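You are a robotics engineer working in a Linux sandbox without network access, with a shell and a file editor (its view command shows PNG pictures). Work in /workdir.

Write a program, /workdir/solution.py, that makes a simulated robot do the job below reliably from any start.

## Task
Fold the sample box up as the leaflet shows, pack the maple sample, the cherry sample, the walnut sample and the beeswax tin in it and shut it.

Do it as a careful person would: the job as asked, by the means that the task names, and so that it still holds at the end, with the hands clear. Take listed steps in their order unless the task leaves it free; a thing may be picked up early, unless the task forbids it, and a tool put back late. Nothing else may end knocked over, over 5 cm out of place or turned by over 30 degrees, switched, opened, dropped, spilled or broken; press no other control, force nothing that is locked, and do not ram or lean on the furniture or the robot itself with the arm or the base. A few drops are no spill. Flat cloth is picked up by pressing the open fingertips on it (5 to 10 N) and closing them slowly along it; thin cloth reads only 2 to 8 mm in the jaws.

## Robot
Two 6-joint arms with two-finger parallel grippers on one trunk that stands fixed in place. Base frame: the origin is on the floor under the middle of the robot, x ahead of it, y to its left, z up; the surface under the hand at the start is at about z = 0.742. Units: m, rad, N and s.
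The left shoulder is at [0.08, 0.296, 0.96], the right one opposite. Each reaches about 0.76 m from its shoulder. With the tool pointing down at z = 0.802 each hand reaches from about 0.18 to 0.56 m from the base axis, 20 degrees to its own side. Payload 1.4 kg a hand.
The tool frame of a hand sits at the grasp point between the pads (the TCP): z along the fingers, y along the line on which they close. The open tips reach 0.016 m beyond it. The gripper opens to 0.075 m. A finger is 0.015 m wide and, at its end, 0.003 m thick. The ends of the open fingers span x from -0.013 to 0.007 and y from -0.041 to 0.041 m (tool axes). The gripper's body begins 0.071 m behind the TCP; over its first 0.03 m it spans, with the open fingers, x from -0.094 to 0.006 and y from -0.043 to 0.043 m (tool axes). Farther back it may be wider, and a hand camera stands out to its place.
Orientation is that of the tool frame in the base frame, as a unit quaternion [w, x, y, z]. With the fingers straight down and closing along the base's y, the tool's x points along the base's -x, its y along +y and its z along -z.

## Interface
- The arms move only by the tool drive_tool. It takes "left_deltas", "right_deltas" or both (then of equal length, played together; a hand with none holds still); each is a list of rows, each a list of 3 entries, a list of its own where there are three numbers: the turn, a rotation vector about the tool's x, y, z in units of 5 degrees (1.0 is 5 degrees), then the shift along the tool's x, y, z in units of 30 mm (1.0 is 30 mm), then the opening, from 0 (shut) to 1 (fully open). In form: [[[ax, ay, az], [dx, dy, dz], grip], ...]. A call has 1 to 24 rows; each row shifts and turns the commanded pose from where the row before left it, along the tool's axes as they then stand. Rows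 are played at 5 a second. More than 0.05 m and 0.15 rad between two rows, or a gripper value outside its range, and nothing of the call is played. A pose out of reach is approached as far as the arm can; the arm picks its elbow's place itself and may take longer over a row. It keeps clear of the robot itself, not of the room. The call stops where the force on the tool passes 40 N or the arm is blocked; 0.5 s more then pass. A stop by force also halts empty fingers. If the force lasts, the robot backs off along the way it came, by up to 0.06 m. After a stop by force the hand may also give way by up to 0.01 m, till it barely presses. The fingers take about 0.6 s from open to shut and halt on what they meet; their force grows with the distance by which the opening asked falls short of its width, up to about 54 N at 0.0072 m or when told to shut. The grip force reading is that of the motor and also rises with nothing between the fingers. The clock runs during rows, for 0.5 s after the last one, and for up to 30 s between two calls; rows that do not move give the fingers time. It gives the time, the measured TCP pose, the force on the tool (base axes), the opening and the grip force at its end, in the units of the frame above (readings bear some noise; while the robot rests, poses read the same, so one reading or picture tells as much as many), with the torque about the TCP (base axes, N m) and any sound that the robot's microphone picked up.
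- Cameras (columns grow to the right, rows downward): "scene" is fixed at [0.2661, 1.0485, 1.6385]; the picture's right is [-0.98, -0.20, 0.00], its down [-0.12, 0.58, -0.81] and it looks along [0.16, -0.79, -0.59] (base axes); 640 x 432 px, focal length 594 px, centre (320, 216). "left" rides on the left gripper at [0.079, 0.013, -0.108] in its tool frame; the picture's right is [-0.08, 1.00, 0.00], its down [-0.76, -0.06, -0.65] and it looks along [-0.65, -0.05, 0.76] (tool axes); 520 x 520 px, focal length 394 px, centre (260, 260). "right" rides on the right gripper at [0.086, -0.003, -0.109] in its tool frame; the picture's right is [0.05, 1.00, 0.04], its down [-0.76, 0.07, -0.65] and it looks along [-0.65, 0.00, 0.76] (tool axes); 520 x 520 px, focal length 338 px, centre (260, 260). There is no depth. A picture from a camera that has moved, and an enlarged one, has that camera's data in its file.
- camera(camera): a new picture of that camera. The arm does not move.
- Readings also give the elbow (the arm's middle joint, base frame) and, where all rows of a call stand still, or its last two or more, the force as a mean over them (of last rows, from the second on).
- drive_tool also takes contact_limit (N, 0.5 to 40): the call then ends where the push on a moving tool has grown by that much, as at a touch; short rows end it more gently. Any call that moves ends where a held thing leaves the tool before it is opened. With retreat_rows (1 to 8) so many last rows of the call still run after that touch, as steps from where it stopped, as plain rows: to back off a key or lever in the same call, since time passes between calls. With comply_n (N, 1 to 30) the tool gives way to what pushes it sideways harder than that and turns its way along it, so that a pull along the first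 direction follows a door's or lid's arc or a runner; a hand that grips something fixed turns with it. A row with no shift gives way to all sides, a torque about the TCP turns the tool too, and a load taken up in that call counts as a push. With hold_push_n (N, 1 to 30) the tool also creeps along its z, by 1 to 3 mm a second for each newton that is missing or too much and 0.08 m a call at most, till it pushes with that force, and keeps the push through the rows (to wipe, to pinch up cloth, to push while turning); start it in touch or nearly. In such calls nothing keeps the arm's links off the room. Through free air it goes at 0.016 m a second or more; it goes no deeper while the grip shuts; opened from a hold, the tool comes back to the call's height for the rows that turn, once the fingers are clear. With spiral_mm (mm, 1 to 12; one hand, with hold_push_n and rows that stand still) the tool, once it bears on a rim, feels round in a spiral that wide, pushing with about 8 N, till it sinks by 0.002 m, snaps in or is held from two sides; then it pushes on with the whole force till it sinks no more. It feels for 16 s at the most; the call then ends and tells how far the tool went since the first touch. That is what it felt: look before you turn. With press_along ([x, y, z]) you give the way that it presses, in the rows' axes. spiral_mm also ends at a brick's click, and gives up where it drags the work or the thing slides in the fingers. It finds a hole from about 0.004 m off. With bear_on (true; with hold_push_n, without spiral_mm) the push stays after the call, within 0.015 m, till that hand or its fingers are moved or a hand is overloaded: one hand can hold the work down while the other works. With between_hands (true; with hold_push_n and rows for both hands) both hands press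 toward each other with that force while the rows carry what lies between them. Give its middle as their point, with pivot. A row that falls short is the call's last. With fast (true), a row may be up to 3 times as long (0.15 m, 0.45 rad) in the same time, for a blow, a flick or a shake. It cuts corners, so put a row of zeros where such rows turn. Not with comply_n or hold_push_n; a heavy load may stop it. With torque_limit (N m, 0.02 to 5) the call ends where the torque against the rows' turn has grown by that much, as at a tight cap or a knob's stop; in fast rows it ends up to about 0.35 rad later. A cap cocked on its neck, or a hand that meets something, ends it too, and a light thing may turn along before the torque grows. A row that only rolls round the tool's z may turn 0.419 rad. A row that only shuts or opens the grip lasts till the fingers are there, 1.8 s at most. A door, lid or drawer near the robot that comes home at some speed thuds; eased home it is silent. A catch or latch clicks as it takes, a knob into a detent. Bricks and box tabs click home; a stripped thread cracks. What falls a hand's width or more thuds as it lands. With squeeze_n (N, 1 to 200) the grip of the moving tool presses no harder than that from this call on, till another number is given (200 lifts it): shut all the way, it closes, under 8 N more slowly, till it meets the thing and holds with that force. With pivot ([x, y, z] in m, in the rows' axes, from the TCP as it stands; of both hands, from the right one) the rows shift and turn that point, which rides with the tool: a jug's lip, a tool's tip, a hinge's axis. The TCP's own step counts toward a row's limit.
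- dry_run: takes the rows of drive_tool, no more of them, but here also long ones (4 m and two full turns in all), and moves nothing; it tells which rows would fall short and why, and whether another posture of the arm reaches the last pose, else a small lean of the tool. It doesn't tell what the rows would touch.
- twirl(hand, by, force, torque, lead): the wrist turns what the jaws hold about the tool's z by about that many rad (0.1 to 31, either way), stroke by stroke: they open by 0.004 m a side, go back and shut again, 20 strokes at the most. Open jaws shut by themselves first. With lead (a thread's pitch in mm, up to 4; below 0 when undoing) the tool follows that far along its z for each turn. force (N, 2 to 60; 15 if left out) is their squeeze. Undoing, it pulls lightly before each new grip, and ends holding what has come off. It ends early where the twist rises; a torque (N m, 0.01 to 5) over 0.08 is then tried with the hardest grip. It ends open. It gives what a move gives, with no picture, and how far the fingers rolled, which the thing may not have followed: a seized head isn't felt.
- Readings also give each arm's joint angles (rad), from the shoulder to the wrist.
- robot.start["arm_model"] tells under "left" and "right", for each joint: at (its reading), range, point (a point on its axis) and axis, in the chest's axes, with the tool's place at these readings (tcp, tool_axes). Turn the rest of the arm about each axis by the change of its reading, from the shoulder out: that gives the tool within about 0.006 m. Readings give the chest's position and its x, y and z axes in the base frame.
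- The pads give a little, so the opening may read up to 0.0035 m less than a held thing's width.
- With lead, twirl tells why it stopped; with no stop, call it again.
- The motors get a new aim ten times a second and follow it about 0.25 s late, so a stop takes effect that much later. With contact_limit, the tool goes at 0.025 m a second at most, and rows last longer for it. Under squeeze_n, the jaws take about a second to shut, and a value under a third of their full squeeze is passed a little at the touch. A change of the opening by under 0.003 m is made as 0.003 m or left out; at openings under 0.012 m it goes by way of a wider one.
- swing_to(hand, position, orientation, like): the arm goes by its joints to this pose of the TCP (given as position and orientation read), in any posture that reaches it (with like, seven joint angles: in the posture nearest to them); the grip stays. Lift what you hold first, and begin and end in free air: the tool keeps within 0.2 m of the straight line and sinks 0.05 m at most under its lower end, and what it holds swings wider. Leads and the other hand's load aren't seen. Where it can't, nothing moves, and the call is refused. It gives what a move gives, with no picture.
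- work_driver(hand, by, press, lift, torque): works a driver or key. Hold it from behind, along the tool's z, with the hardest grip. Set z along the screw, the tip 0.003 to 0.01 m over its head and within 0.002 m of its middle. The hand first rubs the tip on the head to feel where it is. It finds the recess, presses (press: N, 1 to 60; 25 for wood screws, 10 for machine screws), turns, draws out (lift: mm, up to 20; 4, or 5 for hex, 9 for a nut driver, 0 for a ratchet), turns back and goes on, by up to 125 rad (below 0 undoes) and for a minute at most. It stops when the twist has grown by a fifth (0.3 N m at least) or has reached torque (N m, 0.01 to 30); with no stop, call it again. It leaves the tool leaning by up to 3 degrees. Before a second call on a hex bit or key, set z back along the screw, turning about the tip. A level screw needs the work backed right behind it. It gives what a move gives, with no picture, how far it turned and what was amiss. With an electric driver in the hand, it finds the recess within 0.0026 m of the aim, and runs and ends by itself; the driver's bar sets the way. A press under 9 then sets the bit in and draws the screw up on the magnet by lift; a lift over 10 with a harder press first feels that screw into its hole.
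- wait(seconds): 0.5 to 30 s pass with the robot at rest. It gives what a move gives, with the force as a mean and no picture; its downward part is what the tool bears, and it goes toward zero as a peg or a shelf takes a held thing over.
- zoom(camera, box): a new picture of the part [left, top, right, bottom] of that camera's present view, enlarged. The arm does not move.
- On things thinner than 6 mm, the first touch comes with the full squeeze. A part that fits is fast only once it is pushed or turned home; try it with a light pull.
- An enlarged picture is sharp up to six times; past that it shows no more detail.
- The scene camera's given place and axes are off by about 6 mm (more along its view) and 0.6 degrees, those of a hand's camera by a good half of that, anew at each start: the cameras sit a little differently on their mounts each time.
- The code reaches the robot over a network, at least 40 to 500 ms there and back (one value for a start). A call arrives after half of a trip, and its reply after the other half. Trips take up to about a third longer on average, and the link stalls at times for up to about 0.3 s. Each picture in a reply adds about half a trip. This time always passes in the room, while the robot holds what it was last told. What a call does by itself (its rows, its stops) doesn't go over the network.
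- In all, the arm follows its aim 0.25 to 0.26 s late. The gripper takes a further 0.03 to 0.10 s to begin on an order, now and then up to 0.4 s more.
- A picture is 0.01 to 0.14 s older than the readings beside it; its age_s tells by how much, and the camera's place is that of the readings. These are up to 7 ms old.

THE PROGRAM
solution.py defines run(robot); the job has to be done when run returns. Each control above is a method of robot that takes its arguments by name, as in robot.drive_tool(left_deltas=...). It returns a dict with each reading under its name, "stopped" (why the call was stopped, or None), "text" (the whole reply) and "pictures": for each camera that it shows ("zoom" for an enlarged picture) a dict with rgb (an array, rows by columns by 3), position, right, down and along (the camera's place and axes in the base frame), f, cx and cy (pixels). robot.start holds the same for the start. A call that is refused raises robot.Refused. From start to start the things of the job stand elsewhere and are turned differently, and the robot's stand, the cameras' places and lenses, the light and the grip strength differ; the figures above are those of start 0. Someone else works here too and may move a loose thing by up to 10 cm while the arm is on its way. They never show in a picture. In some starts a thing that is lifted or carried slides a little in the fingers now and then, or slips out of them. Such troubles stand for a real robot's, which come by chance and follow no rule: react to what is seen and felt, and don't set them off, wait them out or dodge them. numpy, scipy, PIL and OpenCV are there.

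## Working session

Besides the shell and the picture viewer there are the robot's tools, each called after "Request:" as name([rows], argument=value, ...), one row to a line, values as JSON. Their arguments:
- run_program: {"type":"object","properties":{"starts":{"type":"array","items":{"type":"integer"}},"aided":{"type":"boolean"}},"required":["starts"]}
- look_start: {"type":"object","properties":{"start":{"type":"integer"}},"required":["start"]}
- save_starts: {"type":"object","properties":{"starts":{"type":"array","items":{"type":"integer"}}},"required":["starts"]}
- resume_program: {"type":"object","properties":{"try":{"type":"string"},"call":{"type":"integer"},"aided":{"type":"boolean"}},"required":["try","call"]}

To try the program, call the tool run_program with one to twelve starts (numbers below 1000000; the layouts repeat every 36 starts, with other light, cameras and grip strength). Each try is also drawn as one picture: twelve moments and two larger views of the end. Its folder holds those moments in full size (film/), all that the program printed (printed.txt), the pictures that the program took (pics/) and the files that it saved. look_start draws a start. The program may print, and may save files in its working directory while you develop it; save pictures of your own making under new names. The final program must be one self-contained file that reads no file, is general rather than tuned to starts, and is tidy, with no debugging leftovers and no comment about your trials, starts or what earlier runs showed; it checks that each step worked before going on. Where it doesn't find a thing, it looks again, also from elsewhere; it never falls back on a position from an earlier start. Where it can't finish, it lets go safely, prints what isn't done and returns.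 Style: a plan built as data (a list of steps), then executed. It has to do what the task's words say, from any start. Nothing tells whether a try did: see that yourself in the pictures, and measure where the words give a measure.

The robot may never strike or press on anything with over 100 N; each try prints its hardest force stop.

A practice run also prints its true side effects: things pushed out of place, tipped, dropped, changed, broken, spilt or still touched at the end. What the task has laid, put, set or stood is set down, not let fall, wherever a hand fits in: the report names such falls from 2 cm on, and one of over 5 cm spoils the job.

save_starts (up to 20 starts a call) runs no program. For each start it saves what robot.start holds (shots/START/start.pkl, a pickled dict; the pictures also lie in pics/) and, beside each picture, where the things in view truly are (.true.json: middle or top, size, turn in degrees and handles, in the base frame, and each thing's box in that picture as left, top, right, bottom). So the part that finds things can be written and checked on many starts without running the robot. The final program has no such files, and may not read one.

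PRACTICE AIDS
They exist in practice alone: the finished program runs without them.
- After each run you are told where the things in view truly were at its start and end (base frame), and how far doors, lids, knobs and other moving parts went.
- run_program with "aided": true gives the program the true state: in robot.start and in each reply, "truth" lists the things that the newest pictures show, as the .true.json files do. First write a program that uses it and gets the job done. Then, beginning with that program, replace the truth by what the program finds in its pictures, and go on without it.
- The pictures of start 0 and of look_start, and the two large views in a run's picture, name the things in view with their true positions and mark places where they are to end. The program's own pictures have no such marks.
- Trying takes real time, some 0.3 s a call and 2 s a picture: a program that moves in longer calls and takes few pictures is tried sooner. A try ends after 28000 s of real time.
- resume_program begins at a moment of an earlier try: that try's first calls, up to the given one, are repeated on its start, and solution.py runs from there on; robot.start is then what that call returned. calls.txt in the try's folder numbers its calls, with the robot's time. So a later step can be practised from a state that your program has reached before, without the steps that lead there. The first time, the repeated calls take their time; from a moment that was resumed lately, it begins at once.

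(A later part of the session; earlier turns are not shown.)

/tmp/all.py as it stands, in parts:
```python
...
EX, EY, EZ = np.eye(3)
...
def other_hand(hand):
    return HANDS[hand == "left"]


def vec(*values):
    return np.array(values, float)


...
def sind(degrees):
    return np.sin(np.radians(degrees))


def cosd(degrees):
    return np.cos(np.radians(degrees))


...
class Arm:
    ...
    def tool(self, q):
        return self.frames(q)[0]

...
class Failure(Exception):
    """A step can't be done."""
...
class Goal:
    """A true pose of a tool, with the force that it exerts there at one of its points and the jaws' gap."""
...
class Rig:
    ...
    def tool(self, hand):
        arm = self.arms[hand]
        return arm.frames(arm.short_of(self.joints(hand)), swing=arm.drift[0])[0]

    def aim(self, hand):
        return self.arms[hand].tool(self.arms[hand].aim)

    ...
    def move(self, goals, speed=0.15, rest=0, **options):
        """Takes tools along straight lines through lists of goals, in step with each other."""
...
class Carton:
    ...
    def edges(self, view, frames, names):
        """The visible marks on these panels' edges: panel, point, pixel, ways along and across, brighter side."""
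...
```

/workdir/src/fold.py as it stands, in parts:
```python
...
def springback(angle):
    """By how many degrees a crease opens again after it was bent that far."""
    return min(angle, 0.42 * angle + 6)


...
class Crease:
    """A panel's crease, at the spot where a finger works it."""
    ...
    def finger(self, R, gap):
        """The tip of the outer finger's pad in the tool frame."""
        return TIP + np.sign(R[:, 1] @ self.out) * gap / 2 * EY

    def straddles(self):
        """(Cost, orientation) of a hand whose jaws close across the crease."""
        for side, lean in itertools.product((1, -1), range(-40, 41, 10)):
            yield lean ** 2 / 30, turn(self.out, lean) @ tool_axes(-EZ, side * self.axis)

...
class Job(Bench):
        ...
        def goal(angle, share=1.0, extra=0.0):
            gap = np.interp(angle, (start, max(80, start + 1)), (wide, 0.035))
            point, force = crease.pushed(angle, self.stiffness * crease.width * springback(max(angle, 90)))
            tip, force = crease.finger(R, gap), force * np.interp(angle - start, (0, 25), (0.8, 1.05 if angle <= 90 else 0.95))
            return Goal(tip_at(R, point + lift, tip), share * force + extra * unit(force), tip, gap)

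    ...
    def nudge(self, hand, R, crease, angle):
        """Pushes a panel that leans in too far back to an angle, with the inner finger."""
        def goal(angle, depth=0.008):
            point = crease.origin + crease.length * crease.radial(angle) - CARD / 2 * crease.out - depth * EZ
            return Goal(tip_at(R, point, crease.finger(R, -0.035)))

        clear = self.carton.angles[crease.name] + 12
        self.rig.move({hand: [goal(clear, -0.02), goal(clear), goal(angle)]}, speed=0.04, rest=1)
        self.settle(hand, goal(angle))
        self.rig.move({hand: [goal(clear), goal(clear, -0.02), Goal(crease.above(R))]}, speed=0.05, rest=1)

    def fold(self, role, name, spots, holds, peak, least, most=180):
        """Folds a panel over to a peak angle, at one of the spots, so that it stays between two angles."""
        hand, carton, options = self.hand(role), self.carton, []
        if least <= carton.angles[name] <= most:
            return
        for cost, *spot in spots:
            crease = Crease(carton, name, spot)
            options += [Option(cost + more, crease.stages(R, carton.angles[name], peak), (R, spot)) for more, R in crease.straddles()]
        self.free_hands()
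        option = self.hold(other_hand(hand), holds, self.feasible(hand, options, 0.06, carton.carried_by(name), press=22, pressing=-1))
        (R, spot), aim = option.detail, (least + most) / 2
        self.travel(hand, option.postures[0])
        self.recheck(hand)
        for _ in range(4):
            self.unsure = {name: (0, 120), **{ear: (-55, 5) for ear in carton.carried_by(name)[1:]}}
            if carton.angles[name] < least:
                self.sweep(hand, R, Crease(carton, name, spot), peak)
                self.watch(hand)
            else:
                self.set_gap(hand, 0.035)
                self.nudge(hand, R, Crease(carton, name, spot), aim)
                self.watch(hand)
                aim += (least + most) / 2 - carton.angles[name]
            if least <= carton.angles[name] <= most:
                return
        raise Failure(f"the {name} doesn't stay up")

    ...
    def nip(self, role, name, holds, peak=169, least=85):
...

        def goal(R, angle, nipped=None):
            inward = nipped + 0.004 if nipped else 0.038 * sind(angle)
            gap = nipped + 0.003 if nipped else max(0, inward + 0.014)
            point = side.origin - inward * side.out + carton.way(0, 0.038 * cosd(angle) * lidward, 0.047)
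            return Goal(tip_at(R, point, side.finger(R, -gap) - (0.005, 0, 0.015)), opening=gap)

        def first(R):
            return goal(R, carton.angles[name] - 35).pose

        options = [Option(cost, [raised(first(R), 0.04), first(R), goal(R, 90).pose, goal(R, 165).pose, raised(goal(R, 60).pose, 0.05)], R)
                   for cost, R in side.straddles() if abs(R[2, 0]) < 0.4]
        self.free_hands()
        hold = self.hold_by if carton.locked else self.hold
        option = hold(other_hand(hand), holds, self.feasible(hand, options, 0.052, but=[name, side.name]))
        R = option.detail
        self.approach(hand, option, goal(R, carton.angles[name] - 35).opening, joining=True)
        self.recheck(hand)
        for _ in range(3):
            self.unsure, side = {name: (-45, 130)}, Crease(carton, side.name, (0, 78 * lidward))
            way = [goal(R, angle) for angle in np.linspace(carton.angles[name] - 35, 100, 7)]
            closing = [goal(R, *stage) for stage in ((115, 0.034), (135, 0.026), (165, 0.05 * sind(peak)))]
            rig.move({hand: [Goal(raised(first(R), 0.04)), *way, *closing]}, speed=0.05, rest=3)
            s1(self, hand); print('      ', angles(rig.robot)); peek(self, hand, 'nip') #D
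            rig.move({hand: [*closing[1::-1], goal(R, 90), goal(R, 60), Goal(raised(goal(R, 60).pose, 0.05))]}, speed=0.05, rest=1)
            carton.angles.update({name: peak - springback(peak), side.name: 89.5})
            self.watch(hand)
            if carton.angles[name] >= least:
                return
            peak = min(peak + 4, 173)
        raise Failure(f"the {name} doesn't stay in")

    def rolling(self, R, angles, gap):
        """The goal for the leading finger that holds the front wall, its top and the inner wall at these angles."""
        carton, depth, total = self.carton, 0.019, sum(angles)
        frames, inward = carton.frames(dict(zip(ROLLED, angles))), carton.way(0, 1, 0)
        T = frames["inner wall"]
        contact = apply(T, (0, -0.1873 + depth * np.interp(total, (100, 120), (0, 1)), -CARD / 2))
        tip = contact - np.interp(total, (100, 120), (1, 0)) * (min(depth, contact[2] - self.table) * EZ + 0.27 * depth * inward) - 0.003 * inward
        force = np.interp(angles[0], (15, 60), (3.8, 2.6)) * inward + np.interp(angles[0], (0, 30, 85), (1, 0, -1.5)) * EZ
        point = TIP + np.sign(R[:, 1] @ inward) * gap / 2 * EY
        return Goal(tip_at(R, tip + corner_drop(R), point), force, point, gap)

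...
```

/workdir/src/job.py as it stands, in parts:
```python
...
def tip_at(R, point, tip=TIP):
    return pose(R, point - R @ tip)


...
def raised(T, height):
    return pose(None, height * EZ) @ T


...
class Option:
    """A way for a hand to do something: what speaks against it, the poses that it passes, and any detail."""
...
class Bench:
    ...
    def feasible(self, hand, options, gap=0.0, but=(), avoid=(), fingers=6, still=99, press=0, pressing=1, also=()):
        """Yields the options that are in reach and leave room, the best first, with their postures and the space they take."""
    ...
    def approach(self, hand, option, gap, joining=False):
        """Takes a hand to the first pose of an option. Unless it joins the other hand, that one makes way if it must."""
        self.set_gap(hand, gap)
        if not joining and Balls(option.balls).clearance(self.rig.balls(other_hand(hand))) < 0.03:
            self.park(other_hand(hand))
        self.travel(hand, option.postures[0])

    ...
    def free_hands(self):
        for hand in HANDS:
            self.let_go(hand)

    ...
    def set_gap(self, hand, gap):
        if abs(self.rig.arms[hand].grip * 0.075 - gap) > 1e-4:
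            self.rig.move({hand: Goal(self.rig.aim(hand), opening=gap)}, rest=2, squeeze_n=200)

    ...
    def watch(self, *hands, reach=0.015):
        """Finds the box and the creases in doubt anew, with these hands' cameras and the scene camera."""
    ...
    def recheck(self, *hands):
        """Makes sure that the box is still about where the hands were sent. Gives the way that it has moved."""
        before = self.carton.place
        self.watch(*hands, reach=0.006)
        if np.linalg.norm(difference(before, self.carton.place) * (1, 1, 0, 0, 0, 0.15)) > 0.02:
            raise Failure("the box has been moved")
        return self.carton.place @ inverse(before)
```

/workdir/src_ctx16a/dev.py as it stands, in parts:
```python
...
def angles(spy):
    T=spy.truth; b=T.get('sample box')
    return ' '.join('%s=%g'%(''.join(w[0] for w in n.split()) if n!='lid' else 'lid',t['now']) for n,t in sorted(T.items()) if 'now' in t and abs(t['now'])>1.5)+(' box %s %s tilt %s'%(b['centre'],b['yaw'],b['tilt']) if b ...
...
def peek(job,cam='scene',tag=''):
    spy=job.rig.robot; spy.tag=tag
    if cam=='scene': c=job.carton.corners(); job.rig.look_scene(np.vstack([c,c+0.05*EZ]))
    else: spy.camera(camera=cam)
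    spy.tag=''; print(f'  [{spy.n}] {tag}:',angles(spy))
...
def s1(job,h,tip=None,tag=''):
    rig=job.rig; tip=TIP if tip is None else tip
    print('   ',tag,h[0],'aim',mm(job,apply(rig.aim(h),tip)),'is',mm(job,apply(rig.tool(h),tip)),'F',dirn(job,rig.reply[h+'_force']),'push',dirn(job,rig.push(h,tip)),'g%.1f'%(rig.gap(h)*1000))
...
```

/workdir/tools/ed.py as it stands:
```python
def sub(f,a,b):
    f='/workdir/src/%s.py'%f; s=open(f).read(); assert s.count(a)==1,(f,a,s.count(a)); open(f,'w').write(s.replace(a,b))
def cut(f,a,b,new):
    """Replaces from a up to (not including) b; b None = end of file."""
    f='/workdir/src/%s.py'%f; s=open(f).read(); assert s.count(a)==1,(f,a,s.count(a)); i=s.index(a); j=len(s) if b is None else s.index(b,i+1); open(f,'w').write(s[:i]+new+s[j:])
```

```bash
cd /workdir && python3 - <<'E'
exec(open('tools/ed.py').read())
cut('fold','''        def goal(R, angle, nipped=None):''','''    def rolling(''','''        def goal(R, angle, nipped=None):
            """The finger slides up the ear and toward its crease, so that the side leans out and the ear's foot clears the base."""
            radius, up = np.interp(angle, (45, 105, 135), (0.047, 0.035, 0.038)), np.interp(angle, (45, 105), (0.039, 0.047))
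            inward = nipped + 0.004 if nipped else radius * sind(angle)
            gap = nipped + 0.003 if nipped else max(0, inward + 0.014)
            point = side.origin - inward * side.out + carton.way(0, radius * cosd(angle) * lidward, up)
            return Goal(tip_at(R, point, side.finger(R, -gap) - (0.005, 0, 0.015)), opening=gap)

        def first(R):
            return goal(R, carton.angles[name] - 32)

        def overhang(R):
            """How much the finger's leading edge bears down on the ear."""
            return max(0, -R[2] @ (EX if R[:, 0] @ carton.way(0, lidward, 0) < 0 else vec(-0.87, 0, 0.5)))

        options = [Option(cost + 70 * overhang(R), [raised(first(R).pose, 0.045), first(R).pose, goal(R, 90).pose, goal(R, 165).pose,
                                                    raised(goal(R, 60).pose, 0.055)], R) for cost, R in side.straddles() if abs(R[2, 0]) < 0.4]
        self.free_hands()
        hold = self.hold_by if carton.locked else self.hold
        option = hold(other_hand(hand), holds, self.feasible(hand, options, 0.052, but=[name, side.name]))
        R = option.detail
        self.approach(hand, option, first(R).opening, joining=True)
        self.recheck(hand)
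        for _ in range(3):
            self.unsure, side = {name: (-45, 130)}, Crease(carton, side.name, (0, 78 * lidward))
            way = [goal(R, angle) for angle in np.linspace(carton.angles[name] - 32, 105, 7)]
            closing = [goal(R, *stage) for stage in ((118, 0.029), (135, 0.025), (165, 0.05 * sind(peak)))]
            rig.move({hand: [Goal(raised(first(R).pose, 0.045), opening=first(R).opening), *way, *closing]}, speed=0.05, rest=3)
            caught = np.linalg.norm((rig.aim(hand) - rig.tool(hand))[:3, 3]) > 0.024
            s1(self, hand); print('      ', angles(rig.robot)); peek(self, hand, 'nip') #D
            rig.move({hand: [*closing[1::-1], goal(R, 90), goal(R, 60), Goal(raised(goal(R, 60).pose, 0.055))]}, speed=0.05, rest=1)
            carton.angles.update({name: 50 if caught else peak - springback(peak), side.name: 88})
            if caught:
                self.nudge(hand, R, Crease(carton, side.name, (0, 42 * lidward)), 70)
            self.watch(hand)
            if not caught and carton.angles[name] >= least:
                return
            peak = min(peak + 4, 173)
        raise Failure(f"the {name} doesn't stay in")

''')
sub('fold','''        clear = self.carton.angles[crease.name] + 12
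''','''        clear = max(95, self.carton.angles[crease.name]) + 12
        self.set_gap(hand, 0.035)
''')
sub('fold','''                self.set_gap(hand, 0.035)
                self.nudge''','''                self.nudge''')
E
cat tools/allplans.py; ./seg 125_56 1.0 2.0 200; ./seg 125_65 2.0 4.2 200 | cut -c1-200 | grep -v "^candid\|; " | tail -8;  python3 -c "
import pickle;print({k:v for k,v in pickle.load(open('tools/edges.pkl','rb')).items() if k in (0,7,9,12,17,27,29,33,34)})" | cut -c1-900
```

```text
# allplans.py "checkpoints" "edges" N [regex]: plans each move offline at its station with random offsets
exec(open('/workdir/tools/plans.py').read().replace("if _name=='__main__'","if 0"))
import io,contextlib
AFTER={'prise near side':{'near side':22},'fold near side':{'near side':84,'near front ear':-25,'near back ear':-25},'lever far side':{'far side':17},
'fold far side':{'far side':90,'far front ear':-37,'far back ear':-37,'near side':80},'twist far front ear':{'far front ear':32,'near side':88},'twist near front ear':{'near front ear':32},'nip far front ear':{'far front ear':90},'nip near front ear':{'near front ear':90},'lever wall top':{'wall top':18},
'roll_front':dict(zip((*ROLLED,'far front ear','near front ear','near side','far side'),(89.5,81,98.5,*[89.5]*4))),'nip far back ear':{'far back ear':90},'nip near back ear':{'near back ear':90},
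'lever flap':{'flap':17},'lever near wing':{'near wing':17},'lever far wing':{'far wing':17},'raise_back':{'back wall':39,'lid':5},'lay_back':{'back wall':3,'lid':0},'fold near wing':{'near wing':92},'fold far wing':{'far wing':92},'fold flap':{'flap':47},'hoist back wall':{'back wall':18,'lid':3},'tuck_flap':{'back wall':88,'lid':90,'flap':88}}
def main(cks,edges,N,rx=''):
  R=np.random.default_rng(0); res={}
  for ck in cks:
    for edge in edges:
      j=offline(ck); j.park=j.set_gap=lambda *a:None; j.lies_at=lambda *a:False; station='first'; c=j.carton
      if edge:
        x=GROUND[...,0]; j.tabletop.from_rim=np.maximum(x-edge,0); j.tabletop.from_leaflet=np.maximum(edge+.42-x,0)
      else: edge=round(.4-j.tabletop.from_rim[tuple(cells(np.array([[.4,0]])).T)][0],2)
      for words,*moves in PLAN[4:]:
        for a,*args in moves:
          key=' '.join([a.__name__]+[x for x in args if isinstance(x,str) and x not in('front','lid') or a==Job.haul and isinstance(x,str)])
          if a==Job.slide: continue
          if re.search(rx,key) and not (a==Job.haul and args[0]==station):
            for k in range(N):
              w=.015 if station=='first' else .02; d=R.uniform(-1,1,3)*(w*.7,w*.7,4*w*.8)*(k>0); c.place=j.workplace(station)@pose(None,(0,.07,0))@pose(rot(EZ*d[2]),(d[0],d[1],0))@pose(None,(0,-.07,0))
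              o=io.StringIO()
              with contextlib.redirect_stdout(o): t=attempt(j,a,*args)
              o=o.getvalue(); cost=re.findall(r'total (\d+)',o) or re.findall(r'cost (\d+)',o)
              res.setdefault(key,[]).append((ck[9:11],edge,None if 'FAIL' in o else int(cost[-1]) if cost else -1,t))
          if key in res and re.search(rx,key): print(key,res[key][-N:],file=open('/tmp/progress','a'))
          if a==Job.haul: station=args[0]
          c.angles.update(AFTER.get(key,{}))
          if key=='roll_front': c.locked={*ROLLED}
  for key,v in res.items():
    g={}
    for s,e,cst,t in v: g.setdefault((s,e),[]).append(cst)
    print('%-22s'%key,' | '.join('%s'%('X'*x.count(None)+str(max([y for y in x if y is not None],default=''))) for x in g.values()),' tmax %.0f'%max(x[3] for x in v))
  print(list(g))
main(*[eval(a) for a in sys.argv[1:]])
MOVE 1.0 clear_bench call 59
 right cost 43 room 1.00 at (-128 350 4) lean 0 z (0 0) q (3 39 88 51 90 93) q3>88 
 seen beeswax tin [-1. -2.2] 0.36 50.0
 took beeswax tin gap 49.0 [-2.7 -0.8 2.5]
 put r aim [-16. 542.6 1.2] is [-15.5 544.1 0.7] F [ 1.6 -0.1 1.4] push [-0.1 -0.3 -0. ] g49.0
 staged beeswax tin [ 332. -432.]
 left cost 23 room 1.00 at (-123 -307 17) lean 20 z (-32 -12) q (-12 60 57 45 88 83) q3>57 
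 dragged cherry sample [-55.4 23.1 0. ]
 left cost 18 room 1.00 at (43 -295 146) lean 20 z (-31 -14) q (-14 25 92 46 89 -6) q3>92 
 seen walnut sample [ 1.5 -0. ] 0.07 100.0
 seen cherry sample [12.6 -0.2] 0.15 101.0
 left cost 15 room 1.00 at (-77 -319 17) lean 20 z (-32 -13) q (-14 56 63 43 89 39) q3>63 
 dragged cherry sample [ -79.5 -115.3 0. ]
 left cost 18 room 1.00 at (85 -193 146) lean 20 z (-34 -6) q (-2 9 112 42 89 -6) q3>112 
 seen walnut sample [-11.8 -3. ] 0.14 100.0
 seen maple sample [0. 0.] 0.01 101.0
 seen walnut sample [-0.6 0.8] 0.05 100.0
 seen beeswax tin [-4.7 0.6] 0.17 50.0
 seen maple sample [ 0.1 -0.1] 0.01 101.0
 seen walnut sample [0. 0.] 0.04 100.0
 seen beeswax tin [ 3.5 -1. ] 0.15 50.0
 seen maple sample [-0.1 0.1] 0.01 101.0
 seen walnut sample [0.1 0. ] 0.04 100.0
 seen beeswax tin [0.2 1. ] 0.17 50.0
Trouble at the step 'set the things to pack aside': the cherry sample isn't found.
 TROUBLE at call 132 clear_bench>take>draw_closer>find_item tilt 0
 left cost 22 room 1.00 at (157 48 185) lean 28 z (-42 -20) q (55 6 108 58 115 20) q3>108 
 [144] watch fit 638/708 moved [-14. -38.] -0.8 err [ 1. -1. 1.] tilt 0
MOVE 1.1 clear_bench call 144
 left cost 55 room 1.00 at (-26 -232 4) lean 0 z (0 0) q (3 48 73 62 90 -85) q3>73 
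 seen cherry sample [8.3 5.1] 0.23 98.0
 took cherry sample gap 40.0 [-1.5 0.5 3. ]
 put l aim [ 187.3 -443.1 2.6] is [ 188.1 -442.7 1. ] F [-2. -2.3 1.2] push [-0.1 0.1 1. ] g40.0
 staged cherry sample [344. 536.]
 DONE (28 s) tilt 0
STEP 2 bring the blank within reach
MOVE 2.0 slide first call 154
MOVE 4.0 slide first call 154
 station miss [ 3.1 -4.2] [-1.6]
MOVE 4.1 prise near side call 154
Trouble at the step 'fold up the near side': the hands have no room to work together.
 TROUBLE at call 154 prise>team tilt 0
 right cost 26 room 1.00 at (123 50 130) lean 28 z (-45 -14) q (45 39 75 55 114 12) q3>75 
 [166] watch fit 572/598 moved [1. 1.] -0.0 err [5. 9. 1.] tilt 0
MOVE 4.2 slide first call 166
{0: (np.float64(0.0700000000000004), np.float64(0.3440000000000002)), 7: (np.float64(-0.09999999999999976), np.float64(0.29400000000000015)), 9: (np.float64(-0.11999999999999977), np.float64(0.27600000000000013)), 12: (np.float64(3.3306690738754696e-16), np.float64(0.28800000000000014)), 17: (np.float64(0.10000000000000042), np.float64(0.30800000000000016)), 27: (np.float64(-0.10999999999999976), np.float64(0.2600000000000001)), 29: (np.float64(-0.16999999999999982), np.float64(0.29600000000000015)), 33: (np.float64(-0.09999999999999976), np.float64(0.2620000000000001)), 34: (np.float64(3.3306690738754696e-16), np.float64(0.28000000000000014))}
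```

```bash
cd /workdir && ls && wc -l src/*.py && cat mk
```

```text
exp
mk
o2
out
outs
pics
runs
seg
shots
solution.py
src
src_ctx10a
src_ctx11a
src_ctx12a
src_ctx13a
src_ctx14a
src_ctx15a
src_ctx16a
src_ctx8
start0
tools
    85 src/arm.py
   236 src/carton.py
   108 src/dev.py
    60 src/dev0.py
   557 src/fold.py
     4 src/head.py
   165 src/items.py
   273 src/job.py
    88 src/job0.py
   157 src/kin.py
   245 src/pack.py
    97 src/plan.py
   287 src/rig.py
   205 src/see.py
   235 src/shut.py
   111 src/space.py
   158 src/survey.py
  3071 total
#!/bin/bash
cd /workdir/src; cat head.py $(cat ORDER) dev.py ../exp/$1.py > ../solution.py; date; [ -n "$2" ] && python3 ../tools/dry.py $3
true
```

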